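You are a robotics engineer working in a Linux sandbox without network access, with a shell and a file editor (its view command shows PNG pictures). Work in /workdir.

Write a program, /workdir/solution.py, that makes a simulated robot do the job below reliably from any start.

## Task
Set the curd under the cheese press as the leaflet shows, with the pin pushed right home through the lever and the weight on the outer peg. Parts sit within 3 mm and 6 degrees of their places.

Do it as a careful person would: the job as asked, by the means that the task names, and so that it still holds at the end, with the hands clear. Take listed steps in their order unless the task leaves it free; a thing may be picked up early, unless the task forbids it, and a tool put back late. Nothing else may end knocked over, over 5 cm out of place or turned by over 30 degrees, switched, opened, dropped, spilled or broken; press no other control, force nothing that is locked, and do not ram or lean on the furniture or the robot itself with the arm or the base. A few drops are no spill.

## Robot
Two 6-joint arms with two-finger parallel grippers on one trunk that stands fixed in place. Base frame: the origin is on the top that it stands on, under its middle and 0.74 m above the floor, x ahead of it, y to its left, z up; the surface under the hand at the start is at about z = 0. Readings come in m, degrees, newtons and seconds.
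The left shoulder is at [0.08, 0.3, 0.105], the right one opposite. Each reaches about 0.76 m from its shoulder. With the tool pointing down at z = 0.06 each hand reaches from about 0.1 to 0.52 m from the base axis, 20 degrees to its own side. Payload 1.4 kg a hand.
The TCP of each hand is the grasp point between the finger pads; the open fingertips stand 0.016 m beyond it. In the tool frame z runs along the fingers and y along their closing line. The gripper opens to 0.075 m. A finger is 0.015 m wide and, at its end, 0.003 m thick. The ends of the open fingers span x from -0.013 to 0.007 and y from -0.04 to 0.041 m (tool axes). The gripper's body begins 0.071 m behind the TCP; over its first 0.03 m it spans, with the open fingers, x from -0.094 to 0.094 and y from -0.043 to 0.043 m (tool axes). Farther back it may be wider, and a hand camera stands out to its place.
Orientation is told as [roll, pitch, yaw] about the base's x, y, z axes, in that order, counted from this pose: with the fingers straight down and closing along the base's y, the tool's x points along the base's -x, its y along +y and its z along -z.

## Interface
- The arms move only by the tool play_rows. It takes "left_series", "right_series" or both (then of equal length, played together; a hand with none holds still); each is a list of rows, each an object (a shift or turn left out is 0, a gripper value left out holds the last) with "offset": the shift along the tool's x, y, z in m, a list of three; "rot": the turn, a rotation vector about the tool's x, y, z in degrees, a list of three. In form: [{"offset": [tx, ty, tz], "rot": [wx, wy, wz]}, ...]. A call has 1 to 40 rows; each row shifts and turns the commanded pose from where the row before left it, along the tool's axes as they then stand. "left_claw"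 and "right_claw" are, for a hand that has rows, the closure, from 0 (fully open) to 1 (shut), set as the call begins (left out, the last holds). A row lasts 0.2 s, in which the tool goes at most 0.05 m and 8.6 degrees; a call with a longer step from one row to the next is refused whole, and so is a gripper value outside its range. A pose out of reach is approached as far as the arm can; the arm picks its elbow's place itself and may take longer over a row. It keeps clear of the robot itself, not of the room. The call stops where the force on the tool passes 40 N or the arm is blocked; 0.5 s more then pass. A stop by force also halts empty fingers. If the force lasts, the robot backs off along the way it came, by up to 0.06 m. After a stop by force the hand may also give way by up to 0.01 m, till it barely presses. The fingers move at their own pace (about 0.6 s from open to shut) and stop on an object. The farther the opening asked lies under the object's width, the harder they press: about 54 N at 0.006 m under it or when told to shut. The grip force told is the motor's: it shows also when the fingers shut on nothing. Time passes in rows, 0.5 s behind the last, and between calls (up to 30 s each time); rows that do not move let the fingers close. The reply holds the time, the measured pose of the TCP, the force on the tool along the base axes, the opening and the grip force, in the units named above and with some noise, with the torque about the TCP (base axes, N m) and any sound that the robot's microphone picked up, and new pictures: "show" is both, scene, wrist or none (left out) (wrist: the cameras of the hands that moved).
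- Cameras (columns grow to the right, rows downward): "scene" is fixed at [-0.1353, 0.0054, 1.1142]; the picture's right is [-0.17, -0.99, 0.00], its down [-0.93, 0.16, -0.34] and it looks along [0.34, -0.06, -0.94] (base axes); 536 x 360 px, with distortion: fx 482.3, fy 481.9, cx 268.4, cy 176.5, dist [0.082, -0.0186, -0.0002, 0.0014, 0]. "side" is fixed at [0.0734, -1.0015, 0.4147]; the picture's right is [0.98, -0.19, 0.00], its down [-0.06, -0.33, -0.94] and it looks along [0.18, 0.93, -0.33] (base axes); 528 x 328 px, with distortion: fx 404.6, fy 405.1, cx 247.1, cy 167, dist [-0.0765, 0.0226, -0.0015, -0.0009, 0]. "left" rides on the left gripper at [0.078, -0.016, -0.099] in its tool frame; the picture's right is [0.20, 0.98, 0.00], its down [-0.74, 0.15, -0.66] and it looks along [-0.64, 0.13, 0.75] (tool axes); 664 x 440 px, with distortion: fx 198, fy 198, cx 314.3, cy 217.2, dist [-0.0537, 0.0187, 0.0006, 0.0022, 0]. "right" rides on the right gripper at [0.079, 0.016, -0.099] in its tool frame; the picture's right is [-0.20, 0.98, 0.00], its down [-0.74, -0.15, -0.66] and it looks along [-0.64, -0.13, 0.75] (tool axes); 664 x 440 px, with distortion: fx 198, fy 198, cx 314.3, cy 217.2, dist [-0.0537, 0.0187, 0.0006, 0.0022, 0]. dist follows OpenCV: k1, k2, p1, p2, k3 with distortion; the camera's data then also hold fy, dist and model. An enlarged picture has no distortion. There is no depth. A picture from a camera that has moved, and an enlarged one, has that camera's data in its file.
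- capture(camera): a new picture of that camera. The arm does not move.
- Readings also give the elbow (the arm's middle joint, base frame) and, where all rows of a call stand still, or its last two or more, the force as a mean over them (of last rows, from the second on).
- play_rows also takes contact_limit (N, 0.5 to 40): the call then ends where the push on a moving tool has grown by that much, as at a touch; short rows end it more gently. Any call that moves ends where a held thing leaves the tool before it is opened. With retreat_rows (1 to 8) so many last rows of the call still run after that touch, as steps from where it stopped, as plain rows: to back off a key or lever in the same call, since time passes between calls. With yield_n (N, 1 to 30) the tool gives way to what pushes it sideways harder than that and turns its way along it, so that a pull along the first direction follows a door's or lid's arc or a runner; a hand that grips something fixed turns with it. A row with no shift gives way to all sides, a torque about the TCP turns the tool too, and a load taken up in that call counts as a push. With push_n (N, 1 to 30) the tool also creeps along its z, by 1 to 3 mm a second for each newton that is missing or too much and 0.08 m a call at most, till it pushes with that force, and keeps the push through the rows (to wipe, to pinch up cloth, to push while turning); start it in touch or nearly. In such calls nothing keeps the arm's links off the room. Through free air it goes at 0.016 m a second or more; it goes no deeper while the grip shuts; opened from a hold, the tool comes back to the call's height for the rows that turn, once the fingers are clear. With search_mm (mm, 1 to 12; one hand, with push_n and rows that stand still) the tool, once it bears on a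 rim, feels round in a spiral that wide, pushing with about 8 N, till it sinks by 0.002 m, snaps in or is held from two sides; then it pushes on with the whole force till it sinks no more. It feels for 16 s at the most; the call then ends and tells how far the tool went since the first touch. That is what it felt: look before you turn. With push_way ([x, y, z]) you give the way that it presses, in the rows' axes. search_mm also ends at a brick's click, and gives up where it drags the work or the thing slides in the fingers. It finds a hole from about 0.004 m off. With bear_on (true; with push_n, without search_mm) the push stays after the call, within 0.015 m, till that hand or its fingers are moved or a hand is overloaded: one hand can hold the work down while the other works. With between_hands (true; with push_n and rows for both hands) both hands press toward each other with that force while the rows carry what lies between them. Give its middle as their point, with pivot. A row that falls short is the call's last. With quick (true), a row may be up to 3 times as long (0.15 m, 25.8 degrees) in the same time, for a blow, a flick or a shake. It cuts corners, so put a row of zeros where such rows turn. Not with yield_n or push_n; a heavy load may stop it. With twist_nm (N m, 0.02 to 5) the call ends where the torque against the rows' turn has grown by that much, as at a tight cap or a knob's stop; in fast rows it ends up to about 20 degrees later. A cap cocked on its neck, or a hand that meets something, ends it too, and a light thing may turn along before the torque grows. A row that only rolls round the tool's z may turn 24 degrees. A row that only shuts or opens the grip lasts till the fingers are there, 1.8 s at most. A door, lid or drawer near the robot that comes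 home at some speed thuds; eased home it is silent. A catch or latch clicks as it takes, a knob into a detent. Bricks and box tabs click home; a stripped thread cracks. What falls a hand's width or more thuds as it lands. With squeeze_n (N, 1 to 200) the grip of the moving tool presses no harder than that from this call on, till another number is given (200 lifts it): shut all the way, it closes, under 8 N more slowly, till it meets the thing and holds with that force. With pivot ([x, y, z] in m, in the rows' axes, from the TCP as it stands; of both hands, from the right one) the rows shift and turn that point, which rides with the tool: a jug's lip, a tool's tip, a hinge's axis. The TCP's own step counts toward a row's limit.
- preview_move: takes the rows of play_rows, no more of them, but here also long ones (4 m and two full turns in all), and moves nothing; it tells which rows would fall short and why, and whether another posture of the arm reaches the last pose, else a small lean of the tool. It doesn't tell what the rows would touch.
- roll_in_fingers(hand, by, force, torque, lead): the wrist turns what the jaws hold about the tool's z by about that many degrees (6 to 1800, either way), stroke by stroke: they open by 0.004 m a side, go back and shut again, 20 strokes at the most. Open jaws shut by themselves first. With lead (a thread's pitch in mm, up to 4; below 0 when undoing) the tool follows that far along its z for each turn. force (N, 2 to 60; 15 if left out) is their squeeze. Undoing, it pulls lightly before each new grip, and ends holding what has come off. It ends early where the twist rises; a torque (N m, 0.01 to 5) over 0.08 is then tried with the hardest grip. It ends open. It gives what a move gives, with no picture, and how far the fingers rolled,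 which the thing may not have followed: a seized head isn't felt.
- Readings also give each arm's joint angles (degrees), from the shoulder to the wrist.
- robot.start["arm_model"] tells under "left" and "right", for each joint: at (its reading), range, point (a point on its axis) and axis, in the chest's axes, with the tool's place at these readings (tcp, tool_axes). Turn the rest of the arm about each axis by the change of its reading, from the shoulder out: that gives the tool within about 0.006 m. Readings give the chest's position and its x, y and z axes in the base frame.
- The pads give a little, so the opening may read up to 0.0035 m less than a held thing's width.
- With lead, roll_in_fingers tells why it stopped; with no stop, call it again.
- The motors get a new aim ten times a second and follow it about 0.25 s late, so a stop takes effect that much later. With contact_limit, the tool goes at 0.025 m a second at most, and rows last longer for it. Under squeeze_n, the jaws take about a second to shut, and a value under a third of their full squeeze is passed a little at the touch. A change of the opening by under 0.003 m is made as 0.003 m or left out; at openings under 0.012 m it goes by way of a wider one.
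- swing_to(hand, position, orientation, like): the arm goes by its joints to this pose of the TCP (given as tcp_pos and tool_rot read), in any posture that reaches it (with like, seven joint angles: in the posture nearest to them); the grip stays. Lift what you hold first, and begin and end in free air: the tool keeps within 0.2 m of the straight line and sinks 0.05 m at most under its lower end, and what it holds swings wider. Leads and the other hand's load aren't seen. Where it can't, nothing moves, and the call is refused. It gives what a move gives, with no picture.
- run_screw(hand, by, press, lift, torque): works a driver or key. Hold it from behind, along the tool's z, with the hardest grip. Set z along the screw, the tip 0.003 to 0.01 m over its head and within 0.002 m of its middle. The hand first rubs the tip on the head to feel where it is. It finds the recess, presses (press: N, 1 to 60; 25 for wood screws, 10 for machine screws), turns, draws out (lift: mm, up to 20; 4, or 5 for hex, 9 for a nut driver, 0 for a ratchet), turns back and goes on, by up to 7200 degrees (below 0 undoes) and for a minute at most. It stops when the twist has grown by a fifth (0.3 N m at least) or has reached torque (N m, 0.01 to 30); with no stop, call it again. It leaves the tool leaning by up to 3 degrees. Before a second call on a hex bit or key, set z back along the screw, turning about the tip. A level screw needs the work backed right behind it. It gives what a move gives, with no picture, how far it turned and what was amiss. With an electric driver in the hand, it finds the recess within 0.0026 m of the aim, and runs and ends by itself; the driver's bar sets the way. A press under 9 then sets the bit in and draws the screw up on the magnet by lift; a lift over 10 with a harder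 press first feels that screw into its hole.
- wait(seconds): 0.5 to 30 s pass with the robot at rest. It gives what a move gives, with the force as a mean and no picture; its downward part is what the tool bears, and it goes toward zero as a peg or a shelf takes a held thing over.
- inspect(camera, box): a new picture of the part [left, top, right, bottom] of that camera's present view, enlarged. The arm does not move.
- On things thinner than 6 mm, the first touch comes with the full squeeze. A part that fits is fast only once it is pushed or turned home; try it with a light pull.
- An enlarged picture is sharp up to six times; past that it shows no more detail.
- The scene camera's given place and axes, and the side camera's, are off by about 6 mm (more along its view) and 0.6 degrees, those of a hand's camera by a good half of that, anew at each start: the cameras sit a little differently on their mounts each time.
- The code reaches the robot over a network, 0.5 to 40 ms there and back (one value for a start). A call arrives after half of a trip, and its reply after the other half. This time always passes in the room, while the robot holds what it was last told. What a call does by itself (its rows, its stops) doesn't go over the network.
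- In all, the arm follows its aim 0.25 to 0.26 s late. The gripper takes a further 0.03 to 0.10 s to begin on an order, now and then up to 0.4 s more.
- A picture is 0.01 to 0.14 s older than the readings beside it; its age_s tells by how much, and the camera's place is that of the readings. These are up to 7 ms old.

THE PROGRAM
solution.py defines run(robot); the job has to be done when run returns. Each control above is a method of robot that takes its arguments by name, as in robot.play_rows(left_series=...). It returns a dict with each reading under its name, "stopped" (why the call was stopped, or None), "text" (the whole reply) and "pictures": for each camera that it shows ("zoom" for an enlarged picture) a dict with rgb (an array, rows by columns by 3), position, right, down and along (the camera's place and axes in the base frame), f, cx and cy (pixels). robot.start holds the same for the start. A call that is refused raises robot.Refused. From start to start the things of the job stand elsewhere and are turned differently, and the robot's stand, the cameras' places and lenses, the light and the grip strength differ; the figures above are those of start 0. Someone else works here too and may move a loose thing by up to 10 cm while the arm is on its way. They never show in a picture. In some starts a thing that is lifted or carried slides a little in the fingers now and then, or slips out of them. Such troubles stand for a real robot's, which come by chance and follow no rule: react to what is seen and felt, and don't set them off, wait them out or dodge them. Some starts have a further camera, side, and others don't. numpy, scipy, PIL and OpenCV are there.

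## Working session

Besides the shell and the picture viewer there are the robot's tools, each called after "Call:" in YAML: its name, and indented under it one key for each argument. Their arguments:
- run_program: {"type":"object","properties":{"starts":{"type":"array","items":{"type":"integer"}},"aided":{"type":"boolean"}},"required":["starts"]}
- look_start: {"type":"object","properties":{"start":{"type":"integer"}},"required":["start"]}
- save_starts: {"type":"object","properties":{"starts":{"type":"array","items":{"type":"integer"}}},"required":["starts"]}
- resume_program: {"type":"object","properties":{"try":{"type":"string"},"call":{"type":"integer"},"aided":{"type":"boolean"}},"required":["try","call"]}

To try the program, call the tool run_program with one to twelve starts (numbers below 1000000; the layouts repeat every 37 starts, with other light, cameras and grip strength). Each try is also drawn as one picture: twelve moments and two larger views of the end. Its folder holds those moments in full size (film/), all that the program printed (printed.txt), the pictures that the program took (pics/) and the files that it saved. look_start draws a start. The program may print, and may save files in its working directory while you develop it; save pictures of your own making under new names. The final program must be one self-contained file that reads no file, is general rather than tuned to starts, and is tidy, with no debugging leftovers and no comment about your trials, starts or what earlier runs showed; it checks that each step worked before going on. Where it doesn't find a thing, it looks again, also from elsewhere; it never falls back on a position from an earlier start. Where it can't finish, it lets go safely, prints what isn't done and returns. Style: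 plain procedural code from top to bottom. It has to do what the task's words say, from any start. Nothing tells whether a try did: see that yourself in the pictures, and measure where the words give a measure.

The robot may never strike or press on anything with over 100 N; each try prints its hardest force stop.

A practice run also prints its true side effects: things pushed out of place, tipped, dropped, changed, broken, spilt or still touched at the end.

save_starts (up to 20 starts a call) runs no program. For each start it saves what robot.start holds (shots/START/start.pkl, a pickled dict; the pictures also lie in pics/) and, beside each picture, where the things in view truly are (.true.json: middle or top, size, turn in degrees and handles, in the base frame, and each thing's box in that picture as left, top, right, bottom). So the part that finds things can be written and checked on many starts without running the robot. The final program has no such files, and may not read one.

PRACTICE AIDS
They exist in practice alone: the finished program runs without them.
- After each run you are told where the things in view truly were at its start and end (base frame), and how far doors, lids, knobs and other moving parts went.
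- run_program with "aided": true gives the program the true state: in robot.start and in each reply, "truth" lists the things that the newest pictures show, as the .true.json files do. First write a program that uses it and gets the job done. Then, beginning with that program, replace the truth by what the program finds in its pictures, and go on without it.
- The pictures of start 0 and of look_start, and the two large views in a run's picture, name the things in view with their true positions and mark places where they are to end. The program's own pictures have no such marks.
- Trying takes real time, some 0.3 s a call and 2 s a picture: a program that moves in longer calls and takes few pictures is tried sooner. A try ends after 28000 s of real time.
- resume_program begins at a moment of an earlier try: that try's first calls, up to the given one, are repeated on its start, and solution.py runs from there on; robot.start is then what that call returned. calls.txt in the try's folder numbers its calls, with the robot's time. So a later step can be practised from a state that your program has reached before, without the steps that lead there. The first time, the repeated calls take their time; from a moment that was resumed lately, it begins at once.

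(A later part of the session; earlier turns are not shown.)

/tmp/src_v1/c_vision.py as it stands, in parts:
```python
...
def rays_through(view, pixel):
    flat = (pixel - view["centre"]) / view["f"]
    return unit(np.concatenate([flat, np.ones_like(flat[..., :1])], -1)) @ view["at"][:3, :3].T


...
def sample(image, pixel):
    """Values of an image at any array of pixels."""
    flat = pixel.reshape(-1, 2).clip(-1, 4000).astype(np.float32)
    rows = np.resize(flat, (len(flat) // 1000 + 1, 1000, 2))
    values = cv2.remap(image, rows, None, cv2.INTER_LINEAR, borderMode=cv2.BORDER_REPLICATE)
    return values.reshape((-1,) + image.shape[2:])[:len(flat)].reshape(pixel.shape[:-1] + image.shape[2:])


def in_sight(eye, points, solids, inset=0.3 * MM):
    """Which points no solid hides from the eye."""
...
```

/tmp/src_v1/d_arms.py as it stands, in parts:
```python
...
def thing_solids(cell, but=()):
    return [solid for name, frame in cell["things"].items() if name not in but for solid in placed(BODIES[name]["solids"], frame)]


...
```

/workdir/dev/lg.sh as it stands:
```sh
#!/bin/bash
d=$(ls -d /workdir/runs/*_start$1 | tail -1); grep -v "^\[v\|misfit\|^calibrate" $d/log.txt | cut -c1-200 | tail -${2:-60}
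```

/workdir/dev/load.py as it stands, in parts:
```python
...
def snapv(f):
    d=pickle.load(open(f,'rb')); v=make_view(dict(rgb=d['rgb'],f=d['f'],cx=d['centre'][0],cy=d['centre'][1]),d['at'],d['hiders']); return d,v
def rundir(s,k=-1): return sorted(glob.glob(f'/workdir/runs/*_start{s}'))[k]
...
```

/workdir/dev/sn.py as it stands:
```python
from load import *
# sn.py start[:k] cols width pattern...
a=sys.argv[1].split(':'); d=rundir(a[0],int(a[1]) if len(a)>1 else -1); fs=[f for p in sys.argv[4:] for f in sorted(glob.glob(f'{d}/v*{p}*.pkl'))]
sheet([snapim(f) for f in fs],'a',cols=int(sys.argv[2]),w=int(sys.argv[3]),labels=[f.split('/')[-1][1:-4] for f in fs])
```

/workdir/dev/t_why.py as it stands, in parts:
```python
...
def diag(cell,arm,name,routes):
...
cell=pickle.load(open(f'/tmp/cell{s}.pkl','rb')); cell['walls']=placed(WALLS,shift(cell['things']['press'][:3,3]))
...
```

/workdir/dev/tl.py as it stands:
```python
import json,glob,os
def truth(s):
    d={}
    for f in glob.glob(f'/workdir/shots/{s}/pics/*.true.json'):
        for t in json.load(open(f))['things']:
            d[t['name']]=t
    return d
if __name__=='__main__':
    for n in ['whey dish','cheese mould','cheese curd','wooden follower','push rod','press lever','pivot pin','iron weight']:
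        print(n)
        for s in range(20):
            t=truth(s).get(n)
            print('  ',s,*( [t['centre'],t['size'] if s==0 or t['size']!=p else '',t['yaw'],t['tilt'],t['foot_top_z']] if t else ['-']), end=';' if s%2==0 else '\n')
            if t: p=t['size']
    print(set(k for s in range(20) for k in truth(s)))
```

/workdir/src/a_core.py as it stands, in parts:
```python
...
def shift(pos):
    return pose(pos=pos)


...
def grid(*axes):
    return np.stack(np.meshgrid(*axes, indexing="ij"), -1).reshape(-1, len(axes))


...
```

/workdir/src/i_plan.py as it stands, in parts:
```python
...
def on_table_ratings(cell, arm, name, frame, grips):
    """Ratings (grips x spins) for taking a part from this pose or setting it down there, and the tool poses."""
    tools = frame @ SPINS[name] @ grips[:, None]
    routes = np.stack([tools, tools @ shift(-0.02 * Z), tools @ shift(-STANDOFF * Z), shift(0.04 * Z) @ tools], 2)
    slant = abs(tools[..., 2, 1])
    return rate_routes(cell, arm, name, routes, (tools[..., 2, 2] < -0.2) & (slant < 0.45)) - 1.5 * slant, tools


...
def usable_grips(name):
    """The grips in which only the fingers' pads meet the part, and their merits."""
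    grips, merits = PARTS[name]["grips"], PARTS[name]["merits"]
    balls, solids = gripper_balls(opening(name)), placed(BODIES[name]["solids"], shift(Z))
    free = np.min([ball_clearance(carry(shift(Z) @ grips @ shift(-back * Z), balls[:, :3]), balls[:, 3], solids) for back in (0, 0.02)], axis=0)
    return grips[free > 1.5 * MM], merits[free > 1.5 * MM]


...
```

View /workdir/runs/016_start8/film.png

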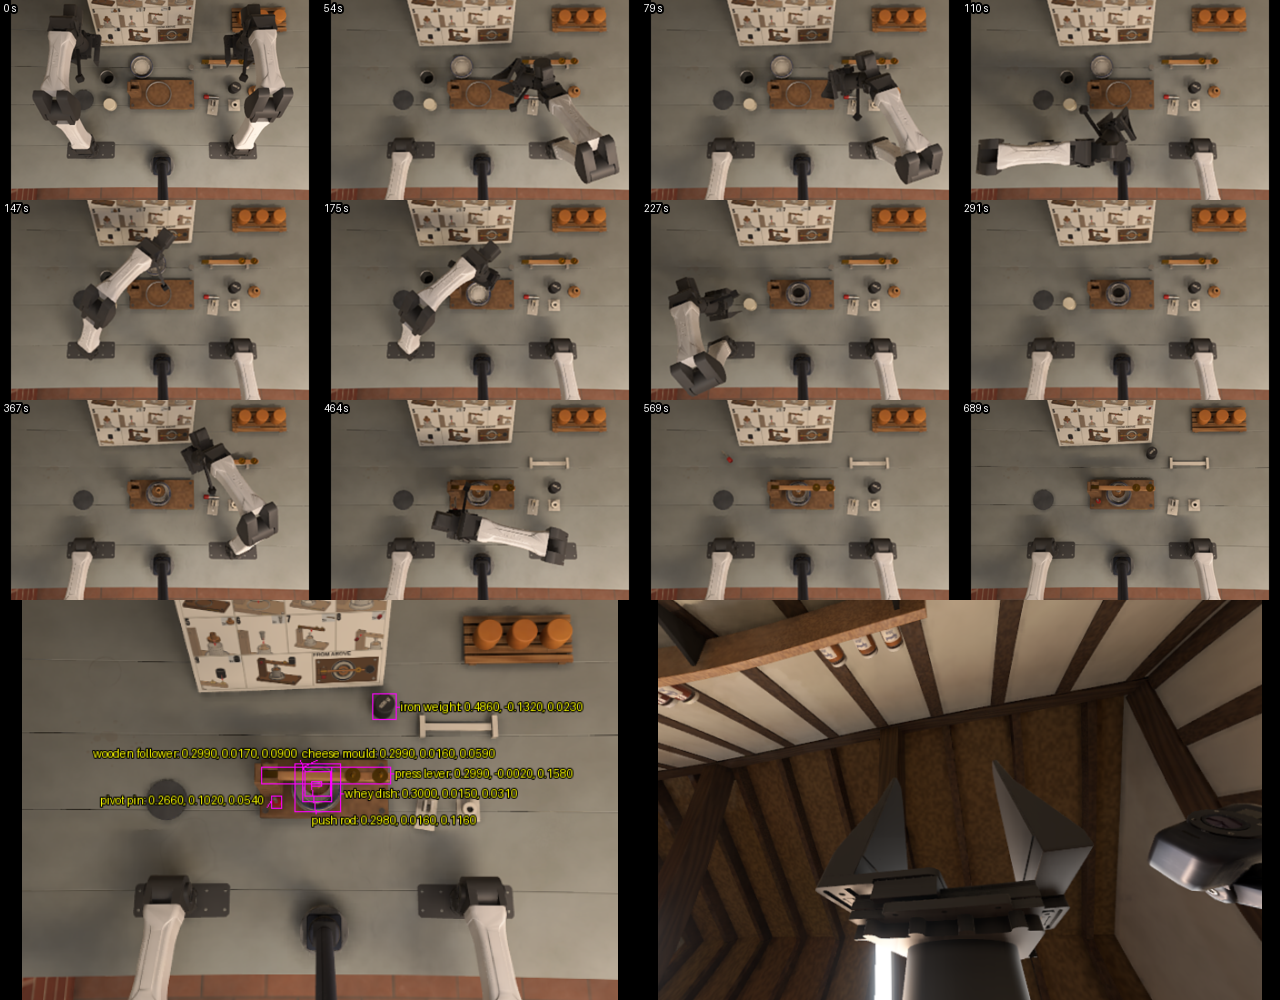

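```bash
cd /workdir/dev && ls ../runs/016_start8 | grep "^v" | tail -62 | tr '\n' ' '; grep -n "^\[v\|^grip\|^placed\|^host\|^press" ../runs/016_start8/log.txt | sed -n '/lever/,$p' | head -60 | cut -c1-100; cat show.py
```

```text
v053_host_mould.pkl v054_grip_follower.pkl v055_grip_follower.pkl v056_press.pkl v057_on_follower.pkl v058_look_rod.pkl v059_grip_rod.pkl v060_press.pkl v061_host_follower.pkl v062_grip_rod.pkl v063_grip_rod.pkl v064_press.pkl v065_on_rod.pkl v066_look_lever.pkl v067_grip_lever.pkl v068_press.pkl v069_grip_lever.pkl v070_grip_lever.pkl v071_press.pkl v072_on_lever.pkl v073_press.pkl v074_on_lever.pkl v075_look_pin.pkl v076_grip_pin.pkl v077_grip_pin.pkl v078_look_pin.pkl v079_grip_pin.pkl v080_press.pkl v081_grip_pin.pkl v082_grip_pin.pkl v083_press.pkl v084_grip_pin.pkl v085_grip_pin.pkl v086_look_pin.pkl v087_wide_pin.pkl v088_look_pin.pkl v089_grip_pin.pkl v090_press.pkl v091_on_lever.pkl v092_survey.pkl v093_look_pin.pkl v094_grip_pin.pkl v095_press.pkl v096_grip_pin.pkl v097_grip_pin.pkl v098_press.pkl v099_press.pkl v100_on_pin.pkl v101_press.pkl v102_on_pin.pkl v103_look_weight.pkl v104_grip_weight.pkl v105_press.pkl v106_host_lever.pkl v107_grip_weight.pkl v108_press.pkl v109_on_pin.pkl v110_press.pkl v111_on_pin.pkl v112_press.pkl v113_on_lever.pkl v114_survey.pkl 237:[v066_look_lever]
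242:grip lever 0.69 [-2.   1.8  2.2 -0.1 -1.7  0.1] 0.0137
243:[v067_grip_lever]
245:press 0.8 [-0.9  0.5  0.2  0.   0.   0.1]
246:[v068_press]
247:grip lever 0.76 [ 0.4 -0.  -0.2  0.1  0.3  0.1] 0.0137
248:[v069_grip_lever]
251:grip lever 0.76 [-0.1  0.1 -0.6  0.2 -2.2 -0.1] 0.0137
252:[v070_grip_lever]
254:press 0.77 [ 0.9  0.2  0.1  0.1 -0.  -0.2]
255:[v071_press]
256:placed lever 0.44 0.69 [-1.9 -0.6  5.8  0.6  2.4 -0. ]
257:[v072_on_lever]
260:press 0.8 [ 0.8 -0.3 -0.2 -0.  -0.  -0.2]
261:[v073_press]
262:placed lever 0.38 0.76 [-1.7  0.  -1.1 -0.6  0.1 -0.4]
263:[v074_on_lever]
270:[v075_look_pin]
276:grip pin 0.71 [ 0.3  0.6 -1.   0.1  6.3  0.2] 0.0184
277:[v076_grip_pin]
278:grip pin 0.78 [-0.5 -0.   1.9  0.2  3.8  0.4] 0.0184
279:[v077_grip_pin]
287:[v078_look_pin]
292:grip pin 0.94 [ 0.1  0.5  0.6  0.   2.8 -0.3] 0.0187
293:[v079_grip_pin]
295:press 0.68 [ 1.3 -0.3  0.4 -0.  -0.2 -0.2]
296:[v080_press]
297:grip pin 0.97 [ 0.3  0.2 -0.4 -0.1 -1.2  0.3] 0.0187
298:[v081_grip_pin]
301:grip pin 0.69 [-5.5  0.   2.3 -0.  65.4 -0. ] 0.0187
302:[v082_grip_pin]
304:press 0.91 [ 0.3  0.2  1.1  0.   0.1 -0. ]
305:[v083_press]
306:grip pin 0.85 [-3.2  1.   7.6 -0.3 -5.2 -0.3] 0.0187
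307:[v084_grip_pin]
310:grip pin 0.73 [ 1.3 -0.1 -5.2  0.  -7.3  0. ] 0.0187
311:[v085_grip_pin]
320:[v086_look_pin]
322:[v087_wide_pin]
325:[v088_look_pin]
330:grip pin 0.95 [-0.2 -0.2  0.6  0.  -0.6  0.3] 0.0184
331:[v089_grip_pin]
334:press 0.86 [-1.  -0.3  0.1  0.   0.1 -0.2]
335:[v090_press]
336:placed lever 0.65 0.67 [-2.4  0.4 -2.6 -0.6 -0.8 -0.5]
337:[v091_on_lever]
341:[v092_survey]
346:[v093_look_pin]
351:grip pin 0.84 [-1.3 -0.4  3.8 -0.  26.6 -0. ] 0.0184
352:[v094_grip_pin]
354:press 0.74 [ 0.1  0.2 -0.4 -0.1  0.1  0.1]
355:[v095_press]
356:grip pin 0.95 [-0.3  0.4  0.4 -0.1 -1.6 -0. ] 0.0184
357:[v096_grip_pin]
361:grip pin 0.86 [-0.8  0.1 -0.1  0.1 -0.8  0.1] 0.0184
362:[v097_grip_pin]
365:press 0.84 [ 0.5  0.5 -0.8  0.1  0.1  0.1]
366:[v098_press]
369:press 0.82 [-0.2 -0.3  0.   0.   0.1 -0. ]
370:[v099_press]
import cv2, numpy as np
def sheet(ims, name, cols=3, w=None, labels=None):
    out=[]
    w=w or ims[0].shape[1]; h=int(round(w*max(i.shape[0]/i.shape[1] for i in ims)))
    for k,im in enumerate(ims):
        s=w/im.shape[1]
        t=cv2.resize(im,None,fx=s,fy=s,interpolation=cv2.INTER_AREA if s<1 else cv2.INTER_CUBIC)
        c=np.zeros((h,w,3),np.uint8); c[:min(h,t.shape[0]),:min(w,t.shape[1])]=t[:h,:w]
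        cv2.putText(c,str(labels[k] if labels else k),(4,18),0,0.6,(255,255,0),2); out.append(c)
    while len(out)%cols: out.append(np.zeros_like(out[0]))
    cv2.imwrite('/workdir/pics/'+name+'.png',np.vstack([np.hstack(out[i:i+cols]) for i in range(0,len(out),cols)])[:,:,::-1])
```

```bash
cd /workdir/dev && python sn.py 8 3 560 070_ 072_ 074_ 080_ 081_ 082_ 095_ 096_ 097_
```

```text
(no output)
```

View /workdir/pics/a.png

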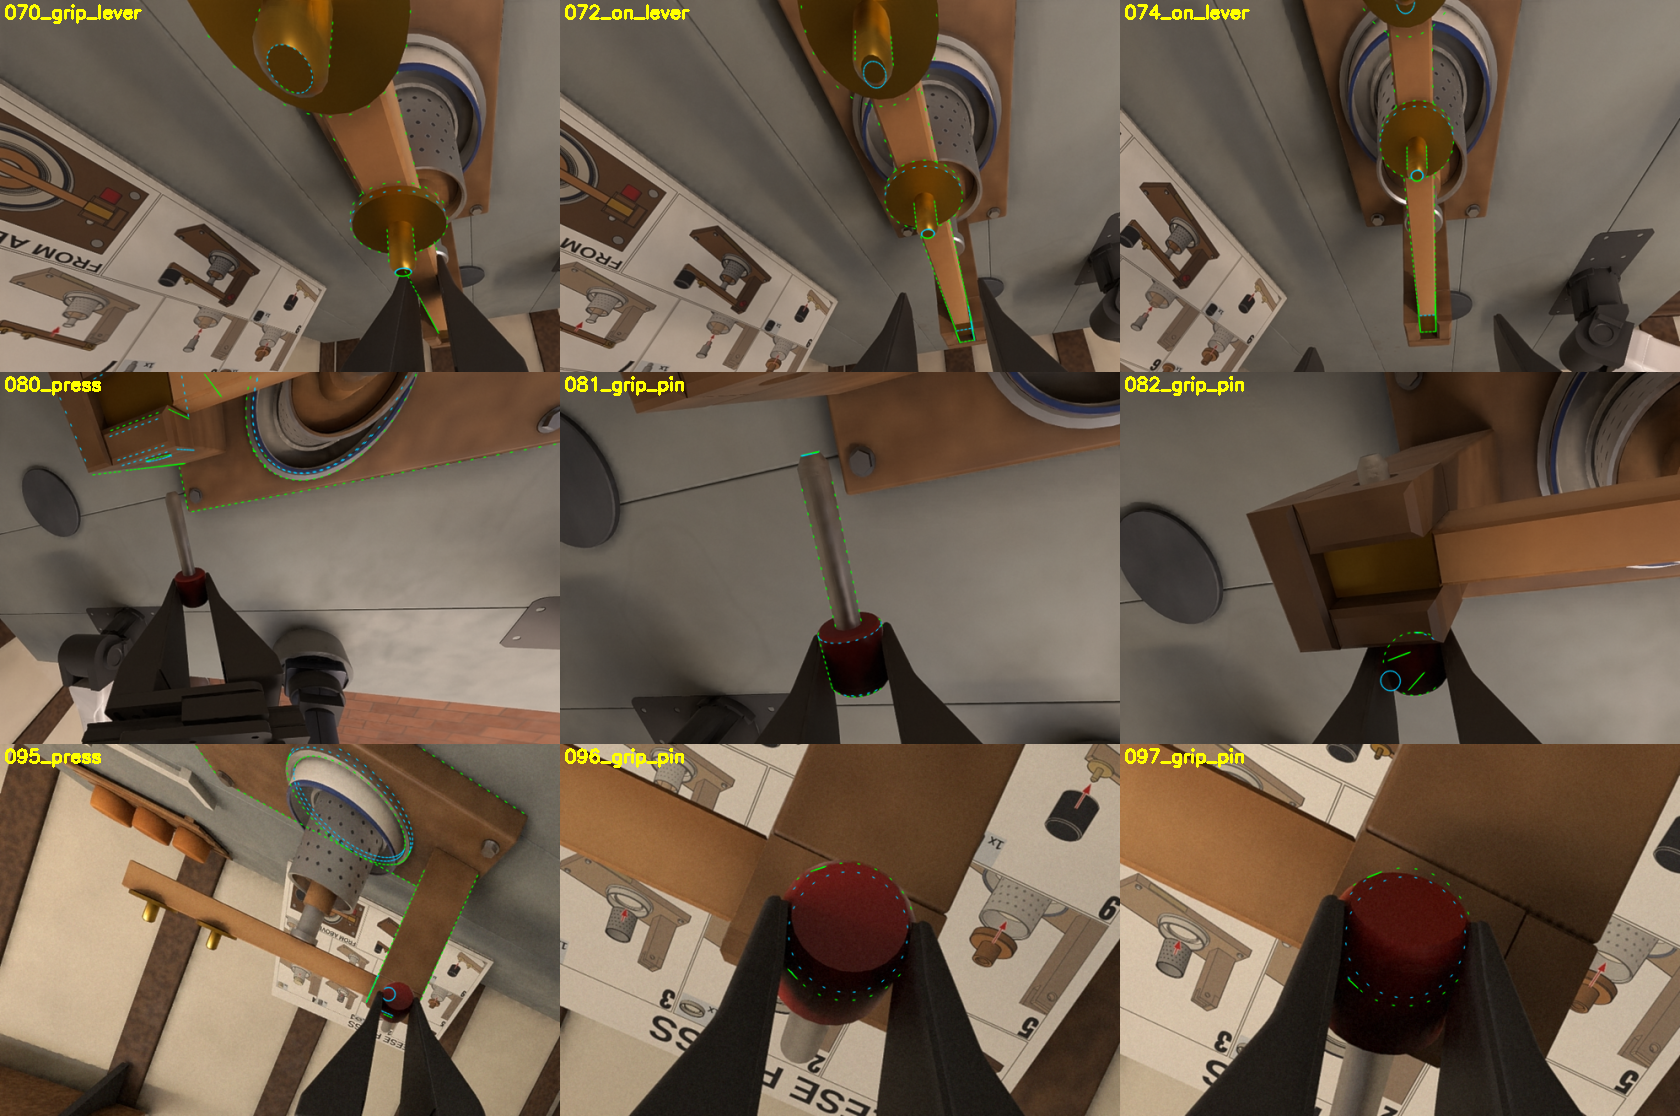

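```bash
cd /workdir/dev; python sn.py 8 3 560 094_ 100_ 102_ 103_ 104_ 106_ 107_ 113_ 088_; for s in 0 1 6; do echo "--- $s"; ./lg.sh $s 400 | grep "^TROUBLE\|^TEXT\|^placed\|^seated\|^inside\|^push\|^host" | cut -c1-130 | uniq | tr '\n' ';' ; done
```

```text
--- 0
TEXT 16 play_rows ["right hand out of reach, approached as far as the arm can: row 8 (row 8: the arm can't take that pose from thi;inside dish [1.5 0.3 0.2];placed dish 0.56 0.67 [ 0.4  0.4 -0.5 -1.   0.4  0. ];seated dish [-0.5  0.5  1.1];TEXT 80 play_rows ["left hand out of reach, approached as far as the arm can: row 7 (row 7: the arm can't take that pose from this;host dish 0.59 [-0.4  0.7  0.1 -0.  -0.   0. ];inside mould [1.9 2.  0.7];placed mould 0.61 0.67 [ 0.5 -1.   0.4  1.  -0.2  0. ];seated mould [0.4 1.1 1. ];TEXT 108 play_rows ["left hand out of reach, approached as far as the arm can: row 8 (row 8: the arm can't take that pose from thi;host mould 0.73 [ 0.2 -0.   0.1 -0.1  0.   0. ];inside curd [21.7 29.7 59.1];host mould 0.48 [ 0.2  0.   0.1 -0.1  0.  -0. ];inside curd [-11.2   2.4   8.5];host mould 0.75 [ 0.2  0.   0.1 -0.1  0.  -0. ];inside curd [-13.9   8.8  10.8];host mould 0.66 [ 0.   0.3 -0.1  0.  -0.1  0. ];inside curd [20.2 29.7 58.5];host mould 0.55 [ 0.1  0.   0.1 -0.1 -0.  -0. ];inside curd [ 0.7  1.8 14.1];host mould 0.57 [ 0.1  0.2 -0.1  0.  -0.   0. ];inside curd [17.5 19.6 29.4];TROUBLE the curd does not go in;placed mould 0.6 0.87 [-0.9 -1.2  0.2  1.2 -0.4  0. ];seated mould [0.2 1.5 1.3];host mould 0.8 [-0.3 -0.4  0.   0.   0.1  0. ];inside curd [1.3 0.2 0.2];placed curd 0.32 0.84 [ 1.3 -0.9  0.8 -0.   0.  -0. ];seated curd [0.8 1.6 0.1];TEXT 236 play_rows ["right hand out of reach, approached as far as the arm can: row 8 (row 8: the arm can't take that pose from th;host mould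 0.73 [-0.4 -0.3  0.1  0.1 -0.   0. ];inside follower [-0.3  0.6  0.4];placed follower 0.62 0.97 [ 0.3 -0.7  1.1 -0.5  0.  -0. ];seated follower [1.1 0.8 0.5];TEXT 267 play_rows ["left hand out of reach, approached as far as the arm can: row 8 (row 8: the arm can't take that pose from thi;host follower 0.91 [ 0.   0.8 -0.2 -0.   0.  -0. ];inside rod [0.9 0.6 3.8];placed rod 0.59 0.94 [-0.8  0.4 -0.4  0.4 -0.1 -0. ];seated rod [-0.4  0.9  0.4];TEXT 295 play_rows ["right hand out of reach, approached as far as the arm can: row 8 (row 8: the arm can't take that pose from th;inside lever [1.6 0.5 0.4];placed lever 0.55 0.71 [ 1.5  0.3  0.4 -0.1  0.5 -0.1];seated lever [0.4 1.6 0.5];inside pin [6.  1.1 2.7];push [ 2.9  0.4  1.5  0.  -5.5 -2.5] [-11.2  -5.1   1.9] None;placed pin 0.65 0.86 [-0.3  0.6 -2.3 -0.2 -0.1  0. ];seated pin [2.3 0.7 0.2];host lever 0.69 [-0.6  0.6 -0.5 -0.2  0.1  0. ];inside weight [0.7 1.1 0.4];placed weight 0.74 0.95 [-0.7 -1.  -2.1  0.1  0.7 -0. ];seated weight [-2.1  1.2  0.7];--- 1
inside dish [2.7 1.4 1.6];placed dish 0.58 0.66 [-0.5 -0.5  0.  -1.6  0.3 -0. ];seated dish [0.  0.7 1.6];TROUBLE the dish does not seem to sit right;placed dish 0.56 0.63 [ 0.3  0.4 -0.2 -0.7 -1.  -0. ];seated dish [-0.2  0.5  1.2];host dish 0.58 [-0.2  0.  -0.1  0.  -0.  -0. ];inside mould [-0.1  1.5  0.4];placed mould 0.58 0.74 [-0.2  0.4 -0.2  0.5  1.   0.2];seated mould [-0.2  0.5  1.1];host mould 0.89 [ 0.2  0.2  0.   0.2 -0.1  0. ];inside curd [-0.5  0.7  1. ];placed curd 0.34 0.75 [-1.2  1.4  0.4  2.6  2.6  0. ];seated curd [0.4 1.8 3.7];TROUBLE the curd does not seem to sit right;placed curd 0.52 0.9 [ 1.4 -1.6  0.  -0.6 -0.8  0. ];seated curd [0.  2.1 1. ];TROUBLE the follower cannot be taken as it lies;--- 6
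TEXT 39 play_rows ["right hand out of reach, approached as far as the arm can: row 7 (row 7: the arm can't take that pose from thi;inside dish [0.2 0.6 1.6];placed dish 0.56 0.66 [ 0.6  0.3 -0.7 -0.9  0.2  0. ];seated dish [-0.7  0.7  0.9];TEXT 89 play_rows ["right hand out of reach, approached as far as the arm can: row 8 (row 8: the arm can't take that pose from thi;host dish 0.63 [-0.8  0.1  0.2 -0.1 -0.1 -0. ];inside mould [1.1 1.2 0.2];placed mould 0.6 0.64 [ 1.3 -1.4 -0.   0.2 -1.4  0. ];seated mould [-0.   2.   1.4];TEXT 114 play_rows ["right hand out of reach, approached as far as the arm can: row 7 (row 7: the arm can't take that pose from th;TEXT 116 play_rows ["left hand out of reach, approached as far as the arm can: row 8 (row 8: the arm can't take that pose from thi;host mould 0.52 [-0.1  0.2 -0.   0.   0.  -0. ];inside curd [-0.3  1.1  0.1];placed curd 0.1 0.88 [1.7 1.  0.1 0.4 0.2 0. ];seated curd [0.1 2.  0.5];TEXT 163 play_rows ['stopped in row 7 (right hand): the held thing left the tool; the commanded pose is now the measured one'];TROUBLE stopped in row 7 (right hand): the held thing left the tool; the commanded pose is now the measured one;placed curd 0.43 0.89 [ 1.8  0.5  0.8 -0.   1.   0. ];seated curd [0.8 1.9 1. ];TEXT 184 play_rows ["right hand out of reach, approached as far as the arm can: row 7 (row 7: the arm can't take that pose from th;host mould 0.46 [ 0.2  0.   0.  -0.  -0.1 -0. ];inside follower [0.8 0.8 0.8];placed follower 0.62 0.96 [0.3 0.7 0.9 0.6 1.  0. ];seated follower [0.9 0.8 1.2];host follower 0.9 [-0.2  0.7  0.1 -0.1  0.  -0. ];inside rod [0.5 0.5 3.5];placed rod 0.75 0.94 [-1.7 -0.1 -0.1  0.1  0.1 -0. ];seated rod [-0.1  1.7  0.1];inside lever [-1.   0.6  0.1];placed lever 0.4 0.82 [ 0.2 -0.6 -1.2 -0.7  0.6  0.2];seated lever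 [-1.2  0.7  0.9];TROUBLE the pin cannot be taken as it lies;TEXT 268 play_rows ["right hand out of reach, approached as far as the arm can: row 7 (row 7: the arm can't take that pose from th;
```

View /workdir/pics/a.png

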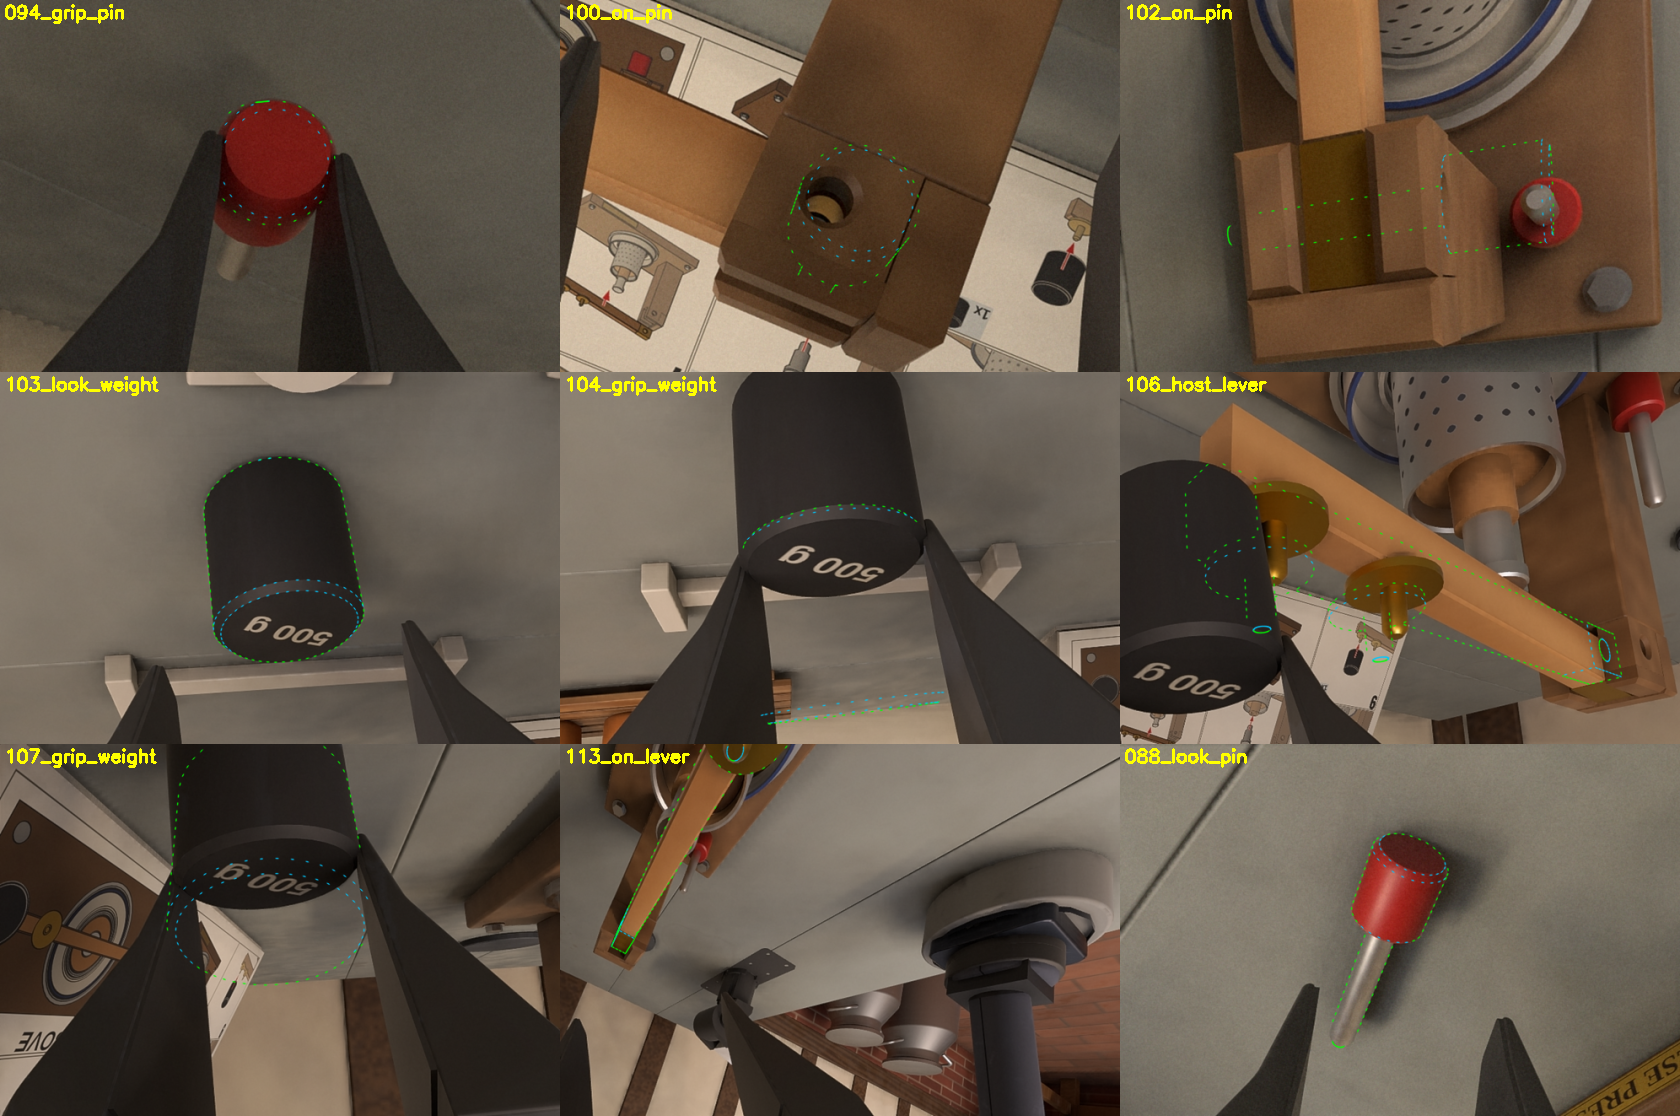

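```bash
cd /workdir/dev && grep -A1 "^grip curd" ../runs/016_start0/log.txt | grep -v "^--" | paste - - | cut -c1-100 | head -9; ls ../runs/016_start0 | grep "grip_curd" | head -6 | cut -c2-4 | sed 's/$/_/' | xargs python sn.py 0 3 520
```

```text
grip curd 0.86 [ 0.4  0.1 -0.1  0.1  0.4 -0.2] 0.0443	[v036_grip_curd]
grip curd 0.84 [-0.1  0.1  0.2  0.   0.  -0.2] 0.0443	[v039_grip_curd]
grip curd 0.5 [  3.3  -0.5  -1.    0.2 -59.2   0.1] 0.0443	[v040_grip_curd]
grip curd 0.78 [-0.6  0.4  3.1 -0.1 59.2 -0.1] 0.0443	[v043_grip_curd]
grip curd 0.56 [12.4  0.2  6.1 -0.1 -8.5  0. ] 0.0443	[v044_grip_curd]
grip curd 0.82 [-13.3  -0.1  -4.   -0.    8.5  -0.1] 0.0443	[v047_grip_curd]
grip curd 0.49 [  8.9  -0.2  12.4   0.  -11.   -0. ] 0.0443	[v048_grip_curd]
grip curd 0.82 [-11.1   0.1 -10.4  -0.1  11.3  -0. ] 0.0443	[v051_grip_curd]
grip curd 0.5 [  1.7  -0.2   0.4   0.3 -58.5  -0. ] 0.0443	[v052_grip_curd]
```

View /workdir/pics/a.png

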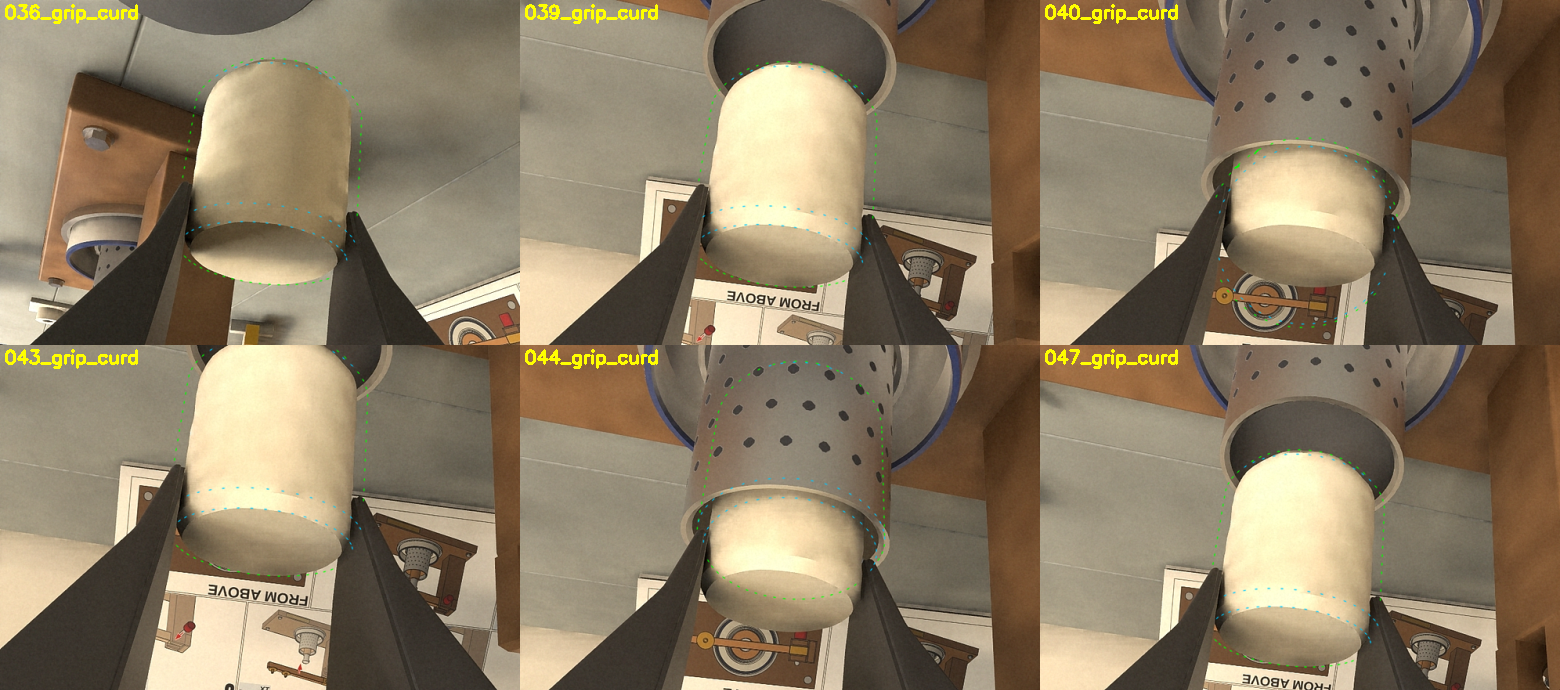

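```bash
cd /workdir/dev && cat > t_tone.py <<'E'
from load import *
for s in (0,8):
    d0=rundir(s); out=[]
    for f in sorted(glob.glob(d0+'/v*_look_*.pkl')+glob.glob(d0+'/v*_cal.pkl'))[::2]:
        d,v=snapv(f); H,W=v['rgb'].shape[:2]
        px=grid(np.linspace(5,W-5,30),np.linspace(5,H-5,20)); e=v['at'][:3,3]; r=rays_through(v,px); p=e-r*e[2]/np.minimum(r[:,2:],-1e-3)
        ok=(abs(p[:,:2]-(0.3,0))<(0.25,0.65)).all(1)&in_sight(e,p,v['hiders']+thing_solids(d))
        m=np.median(sample(v['log'],px[ok]),axis=0); print(s,f.split('/')[-1][:-4].ljust(20),ok.sum(),np.round([m.mean(),m[0]-m[1],m[1]-m[2]],2), np.round(v['log'].mean(),2))
E
python t_tone.py | awk 'NR%1==0' | cut -c1-80; cat t_why.py | head -30
```

```text
0 v002_cal             240 [4.76 0.01 0.13] 4.61
0 v004_cal             219 [4.73 0.   0.11] 4.56
0 v006_cal             234 [4.8  0.   0.11] 4.61
0 v008_cal             276 [4.62 0.01 0.13] 4.54
0 v010_cal             246 [4.73 0.01 0.12] 4.58
0 v012_cal             415 [5.02 0.05 0.13] 4.86
0 v014_cal             367 [4.94 0.05 0.13] 4.75
0 v016_cal             323 [4.98 0.04 0.12] 4.71
0 v018_cal             314 [5.01 0.06 0.14] 4.83
0 v020_look_dish       450 [4.84 0.04 0.14] 4.81
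0 v035_look_curd       506 [4.8  0.09 0.17] 4.78
0 v066_look_curd       497 [4.89 0.04 0.14] 4.94
0 v076_look_follower   418 [5.06 0.   0.12] 5.0
0 v092_look_lever      462 [ 4.78 -0.01  0.12] 4.62
0 v102_look_pin        541 [4.76 0.04 0.12] 4.65
8 v002_cal             292 [4.8  0.09 0.11] 4.7
8 v004_cal             355 [4.82 0.08 0.09] 4.64
8 v006_cal             195 [4.65 0.09 0.11] 4.56
8 v008_cal             389 [4.76 0.08 0.1 ] 4.57
8 v010_cal             309 [4.98 0.07 0.09] 4.65
8 v012_cal             372 [4.75 0.06 0.11] 4.63
8 v014_cal             224 [4.73 0.06 0.13] 4.66
8 v016_cal             355 [4.81 0.05 0.11] 4.68
8 v018_cal             363 [4.78 0.05 0.11] 4.64
8 v020_look_dish       403 [4.55 0.17 0.08] 4.58
8 v029_look_mould      513 [4.56 0.06 0.12] 4.38
8 v042_look_curd       502 [4.62 0.08 0.12] 4.57
8 v058_look_rod        556 [4.66 0.08 0.1 ] 4.61
8 v075_look_pin        575 [4.75 0.07 0.1 ] 4.68
8 v086_look_pin        494 [4.87 0.06 0.12] 4.69
8 v093_look_pin        491 [4.59 0.06 0.12] 4.52
from load import *
def diag(cell,arm,name,routes):
    q=joints_for(arm,routes); room=joint_room(arm,q)
    if room.min()<0: return 'room %.0f q%s'%(np.degrees(room.min()),np.degrees(q[room.argmin()]).round())
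    fr=true_frames(arm,q); out='room %.0f'%np.degrees(room.min())
    groups={'trunk':TRUNK,'walls':cell['walls'],'other':[PRECINCTS[h] for h in HANDS if h!=arm['hand']],**{n:placed(BODIES[n]['solids'],T) for n,T in cell['things'].items() if n!=name}}
    balls=gripper_balls(opening(name))[len(PALM_BALLS):]
    base=[hand_clearance(arm,fr,balls,[]).min(),min(link_clearance(arm,fr,[]).min(),hand_clearance(arm,fr,PALM_BALLS,[]).min())]; out+=' self/table %.0f %.0f'%tuple(1000*np.array(base))
    for n,s in groups.items():
        f=hand_clearance(arm,fr,balls,s).min(); r=min(link_clearance(arm,fr,s).min(),hand_clearance(arm,fr,PALM_BALLS,s).min())
        if (f<0.002 and f<base[0]) or (r<0.012 and r<base[1]): out+=' %s %.0f %.0f'%(n,f*1000,r*1000)
    return out
s,name,h=sys.argv[1:4]
cell=pickle.load(open(f'/tmp/cell{s}.pkl','rb')); cell['walls']=placed(WALLS,shift(cell['things']['press'][:3,3]))
for n in PARTS:
    if n==name: break
    cell['things'][n]=seat_of(cell,n)
cell['things'][name]=T=tidy_pose(name,cell['things'][name]); arm=cell['arms'][h]; print(untwist(T)*UNITS)
grips,m=usable_grips(name); grips=grips[m==m.max()]
a,ta=on_table_ratings(cell,arm,name,T,grips); b,tb=seat_ratings(cell,arm,name,seat_of(cell,name),grips)
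for k,g in enumerate(grips):
    i=a[k].argmax() if a[k].max()>-9 else ta[k][:,2,2].argmin(); j=b[k].argmax() if b[k].max()>-9 else tb[k][:,2,2].argmin()
    t=ta[k,i]; u=tb[k,j]; out=way_out(name,seat_of(cell,name))
    print('%4.0f %2.0f'%(np.degrees(np.arctan2(g[0,2],-g[2,2])),g[1,1]),'%.1f'%a[k].max(),diag(cell,arm,name,np.stack([t,t@shift(-0.02*Z),t@shift(-0.06*Z),shift(0.04*Z)@t])),'|| %.1f'%b[k].max(),diag(cell,arm,name,np.stack([u,u@shift(-0.045*Z),shift(out*(PARTS[name]['entry']+HOVER))@u])))
```

```bash
cd /workdir/dev && python - <<'E'
s=open('t_why.py').read()
s=s[:s.index("grips,m=usable_grips")]+'''arm.update(failed=[],calibrated=True)
grips,m=usable_grips(name); grips=grips[m==m.max()]
a,ta=on_table_ratings(cell,arm,name,T,grips)
n=0
for k,g in enumerate(grips):
    for i,t in enumerate(ta[k]):
        if t[2,2]<-0.2 and abs(t[2,1])<0.45 and (k+i)%int(sys.argv[4])==0:
            r=diag(cell,arm,name,np.stack([t,t@shift(-0.02*Z),t@shift(-0.06*Z),shift(0.04*Z)@t]))
            if 'q[' in r and (r.startswith('room -57') or int(r.split()[1])<-15): continue
            print('z',t[:3,2].round(2),'x',t[:3,0].round(1),'%.1f'%a[k,i],r)
'''
s=s.replace("cell['walls']=","cell['empty']={}; cell['walls']=")
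open('t_why.py','w').write(s)
E
python t_why.py 6 pin right 2 | cut -c1-150 | head -40; python t_why.py 1 follower right 3 | cut -c1-150 | head -30
```

```text
[ 281.21 -222.43    9.6   119.71   26.15 -108.3 ]
z [ 0.77  0.5  -0.39] x [-0.5  0.  -0.9] -inf room -7 q[ -3. -38. 182. -26. -32.   0.]
z [ 0.88  0.26 -0.39] x [-0.3 -0.4 -0.9] -inf room -12 q[  45. -100.  177.   38.   26.   -4.]
z [ 0.75  0.34 -0.56] x [-0.5 -0.2 -0.8] -inf room 2 self/table 0 -18
z [ 0.57  0.48 -0.67] x [-0.7 -0.1 -0.7] -inf room 14 self/table -4 -7
z [ 0.73  0.12 -0.67] x [-0.6 -0.4 -0.7] -inf room 10 self/table -4 -15
z [ 0.53  0.24 -0.81] x [-0.7 -0.3 -0.6] -inf room 17 self/table 1 -24 lever -7 -24
z [ 0.29  0.4  -0.87] x [-0.9 -0.3 -0.4] -inf room 30 self/table -3 19 lever -3 0
z [ 0.49 -0.04 -0.87] x [-0.8 -0.5 -0.4] -inf room 27 self/table -3 12 lever -3 -20
z [ 0.25  0.11 -0.96] x [-0.9 -0.4 -0.3] -inf room 35 self/table 2 40 lever -7 -21
z [-0.02  0.28 -0.96] x [-0.9 -0.4 -0.1] -inf room 25 self/table -1 60 lever -1 -5
z [ 0.2  -0.2  -0.96] x [-0.9 -0.4 -0.1] -inf room 28 self/table -1 59 press -2 38 lever -1 -39
z [-0.07 -0.03 -1.  ] x [-0.9 -0.4  0.1] -inf room 19 self/table 4 60 press -0 45 lever 1 -15
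z [-0.33  0.12 -0.94] x [-0.8 -0.5  0.2] -inf room 6 self/table -1 41 lever -1 -7
z [-0.13 -0.33 -0.94] x [-0.9 -0.3  0.2] -inf room 8 self/table -1 41 press -5 21 lever -1 -21
z [-0.37 -0.17 -0.91] x [-0.8 -0.4  0.4] -inf room -1 q[21. 33. 82. 89.  1. -3.]
z [-0.6  -0.06 -0.8 ] x [-0.7 -0.5  0.5] -inf room -14 q[ 16.  47.  67. 102.  -6. -17.]
z [-0.43 -0.42 -0.8 ] x [-0.8 -0.2  0.5] -inf room -12 q[ 27.  46.  70. 100.  10.  12.]
[ 158.61 -308.79   -0.13    0.      0.      0.  ]
z [ 0.56  0.32 -0.77] x [-0.7 -0.4 -0.6] -inf room -13 q[ -94.  -41.  145.  101.  -32. -131.]
z [ 0.48  0.13 -0.87] x [-0.8 -0.2 -0.5] -inf room -8 q[-56. -61. 143.  88. -28. -69.]
z [ 0.25  0.43 -0.87] x [-0.4 -0.8 -0.5] -inf room -3 q[ -54.  -36.  138.   91.  -27. -117.]
z [ 0.13 -0.48 -0.87] x [-0.2  0.8 -0.5] -inf room -4 q[ 42. -34. 137.  92.  27. 121.]
z [ 0.43 -0.25 -0.87] x [-0.7  0.4 -0.5] -inf room -6 q[ 49. -58. 143.  89.  29.  77.]
z [ 0.34  0.   -0.94] x [-0.9  0.  -0.3] -inf room -3 q[ -9. -58. 141.  77.  -3.  -8.]
z [ 0.24  0.24 -0.94] x [-0.7 -0.7 -0.3] -inf room 2 self/table -22 -35
z [ 0.    0.34 -0.94] x [-0.  -0.9 -0.3] -inf room -1 q[ -27.  -34.  135.   89.  -18. -118.]
z [-0.   -0.34 -0.94] x [ 0.   0.9 -0.3] -inf room 0 self/table -17 -32
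z [ 0.24 -0.24 -0.94] x [-0.7  0.7 -0.3] -inf room 1 self/table -21 -28
z [ 0.15  0.09 -0.98] x [-0.9 -0.5 -0.2] -inf room 7 self/table -12 -23
z [ 0.04  0.17 -0.98] x [-0.3 -1.  -0.2] -inf room 5 self/table -17 -33
z [-0.09  0.15 -0.98] x [ 0.5 -0.9 -0.2] -inf room -7 q[  -5.  -38.  135.   89.   -8. -125.]
z [-0.04 -0.17 -0.98] x [ 0.3  1.  -0.2] -inf room 2 self/table -15 -31
z [ 0.09 -0.15 -0.98] x [-0.5  0.9 -0.2] -inf room 7 self/table -18 -29
z [ 0.17 -0.04 -0.98] x [-1.   0.3 -0.2] -inf room 7 self/table -2 -60
z [ 0.  0. -1.] x [-1.  -0.3 -0. ] -inf room 11 self/table 7 -47
z [ 0.  0. -1.] x [-0.5 -0.9 -0. ] -inf room 8 self/table -11 -23
z [-0.  0. -1.] x [ 0.3 -1.  -0. ] -inf room 3 self/table -21 -36
z [-0. -0. -1.] x [ 0.5  0.9 -0. ] -inf room 3 self/table -24 -37
z [ 0. -0. -1.] x [-0.3  1.  -0. ] -inf room 8 self/table -11 -26
z [ 0. -0. -1.] x [-0.9  0.5 -0. ] -inf room 10 self/table 5 -40
z [-0.17  0.   -0.98] x [-1.   0.   0.2] -inf room 9 self/table 18 -38
z [-0.12 -0.12 -0.98] x [-0.7 -0.7  0.2] -inf room 8 self/table 3 -8
z [-0.   -0.17 -0.98] x [-0.  -1.   0.2] -inf room 6 self/table -14 -27
z [ 0.12 -0.12 -0.98] x [ 0.7 -0.7  0.2] -inf room -1 q[ 44. -52. 151.  81.  10. -91.]
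z [ 0.12  0.12 -0.98] x [0.7 0.7 0.2] -inf room 1 self/table -29 -47
z [ 0.    0.17 -0.98] x [0.  1.  0.2] -inf room 7 self/table -12 -25
z [-0.12  0.12 -0.98] x [-0.7  0.7  0.2] -inf room 9 self/table 6 -20
```

```bash
cd /workdir/dev && python - <<'E'
import json,glob
f=sorted(glob.glob('/workdir/shots/0/pics/*scene*.true.json'))[0]
d=json.load(open(f))
for t in (d if isinstance(d,list) else d.get('things',d)): print({k:v for k,v in t.items() if k not in('box',)})
E
ls ../runs/016_start0 | grep "pin\|dish" | tr '\n' ' '; python sn.py 0 2 800 on_pin 020_ on_dish 102_
```

```text
{'name': 'whey dish', 'centre': [0.366, 0.279, 0.011], 'size': [0.1, 0.1, 0.022], 'yaw': 107.0, 'tilt': 0, 'foot_top_z': [0.0, 0.022]}
{'name': 'cheese mould', 'centre': [0.405, -0.037, 0.035], 'size': [0.06, 0.06, 0.07], 'yaw': 160.0, 'tilt': 0, 'foot_top_z': [0.0, 0.07]}
{'name': 'cheese curd', 'centre': [0.247, 0.169, 0.031], 'size': [0.051, 0.051, 0.048], 'yaw': 98.0, 'tilt': 0, 'foot_top_z': [0.007, 0.055]}
{'name': 'wooden follower', 'centre': [0.09, -0.454, 0.018], 'size': [0.052, 0.052, 0.036], 'yaw': 125.0, 'tilt': 0, 'foot_top_z': [0.0, 0.036]}
{'name': 'push rod', 'centre': [0.137, -0.185, 0.022], 'size': [0.024, 0.024, 0.044], 'yaw': -126.0, 'tilt': 0, 'foot_top_z': [0.0, 0.044]}
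{'name': 'press lever', 'centre': [0.446, -0.326, 0.035], 'size': [0.245, 0.03, 0.041], 'yaw': -69.0, 'tilt': 0, 'foot_top_z': [0.014, 0.055]}
{'name': 'pivot pin', 'centre': [0.318, -0.195, 0.01], 'size': [0.02, 0.067, 0.02], 'yaw': -40.0, 'tilt': 0, 'foot_top_z': [0.0, 0.02]}
{'name': 'iron weight', 'centre': [0.284, -0.349, 0.023], 'size': [0.045, 0.045, 0.045], 'yaw': -163.0, 'tilt': 0, 'foot_top_z': [0.0, 0.045]}
{'name': 'lever rest', 'centre': [0.447, -0.328, 0.007], 'size': [0.172, 0.05, 0.014], 'yaw': -69.0, 'tilt': 0, 'foot_top_z': [0.0, 0.014]}
{'name': 'pin rest', 'centre': [0.3, -0.275, 0.014], 'size': [0.044, 0.07, 0.027], 'yaw': -90.0, 'tilt': 0, 'foot_top_z': [0.0, 0.027]}
{'name': 'rod rest', 'centre': [0.205, -0.365, 0.01], 'size': [0.05, 0.05, 0.02], 'yaw': -90.0, 'tilt': 0, 'foot_top_z': [0.0, 0.02]}
{'name': 'curd slate', 'centre': [0.208, 0.183, 0.004], 'size': [0.088, 0.088, 0.007], 'yaw': -63.0, 'tilt': 0, 'foot_top_z': [0.0, 0.007]}
{'name': 'ripening cheese', 'centre': [0.6, -0.415, 0.034], 'size': [0.056, 0.056, 0.04], 'yaw': -90.0, 'tilt': 0, 'foot_top_z': [0.014, 0.054]}
{'name': 'leaflet', 'centre': [0.589, 0.1, 0.133], 'size': [0.42, 0.193, 0.265], 'yaw': -85.0, 'tilt': 0, 'foot_top_z': [0.0, 0.265]}
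{'name': 'ripening cheese', 'centre': [0.6, -0.49, 0.034], 'size': [0.056, 0.056, 0.04], 'yaw': -90.0, 'tilt': 0, 'foot_top_z': [0.014, 0.054]}
{'name': 'ripening slats', 'centre': [0.6, -0.49, 0.007], 'size': [0.24, 0.114, 0.014], 'yaw': -90.0, 'tilt': 0, 'foot_top_z': [0.0, 0.014]}
cp056_dish.pkl cp337_pin.pkl v020_look_dish.pkl v021_grip_dish.pkl v023_grip_dish.pkl v024_grip_dish.pkl v026_on_dish.pkl v030_host_dish.pkl v102_look_pin.pkl v103_grip_pin.pkl v105_grip_pin.pkl v106_grip_pin.pkl v109_on_pin.pkl 
```

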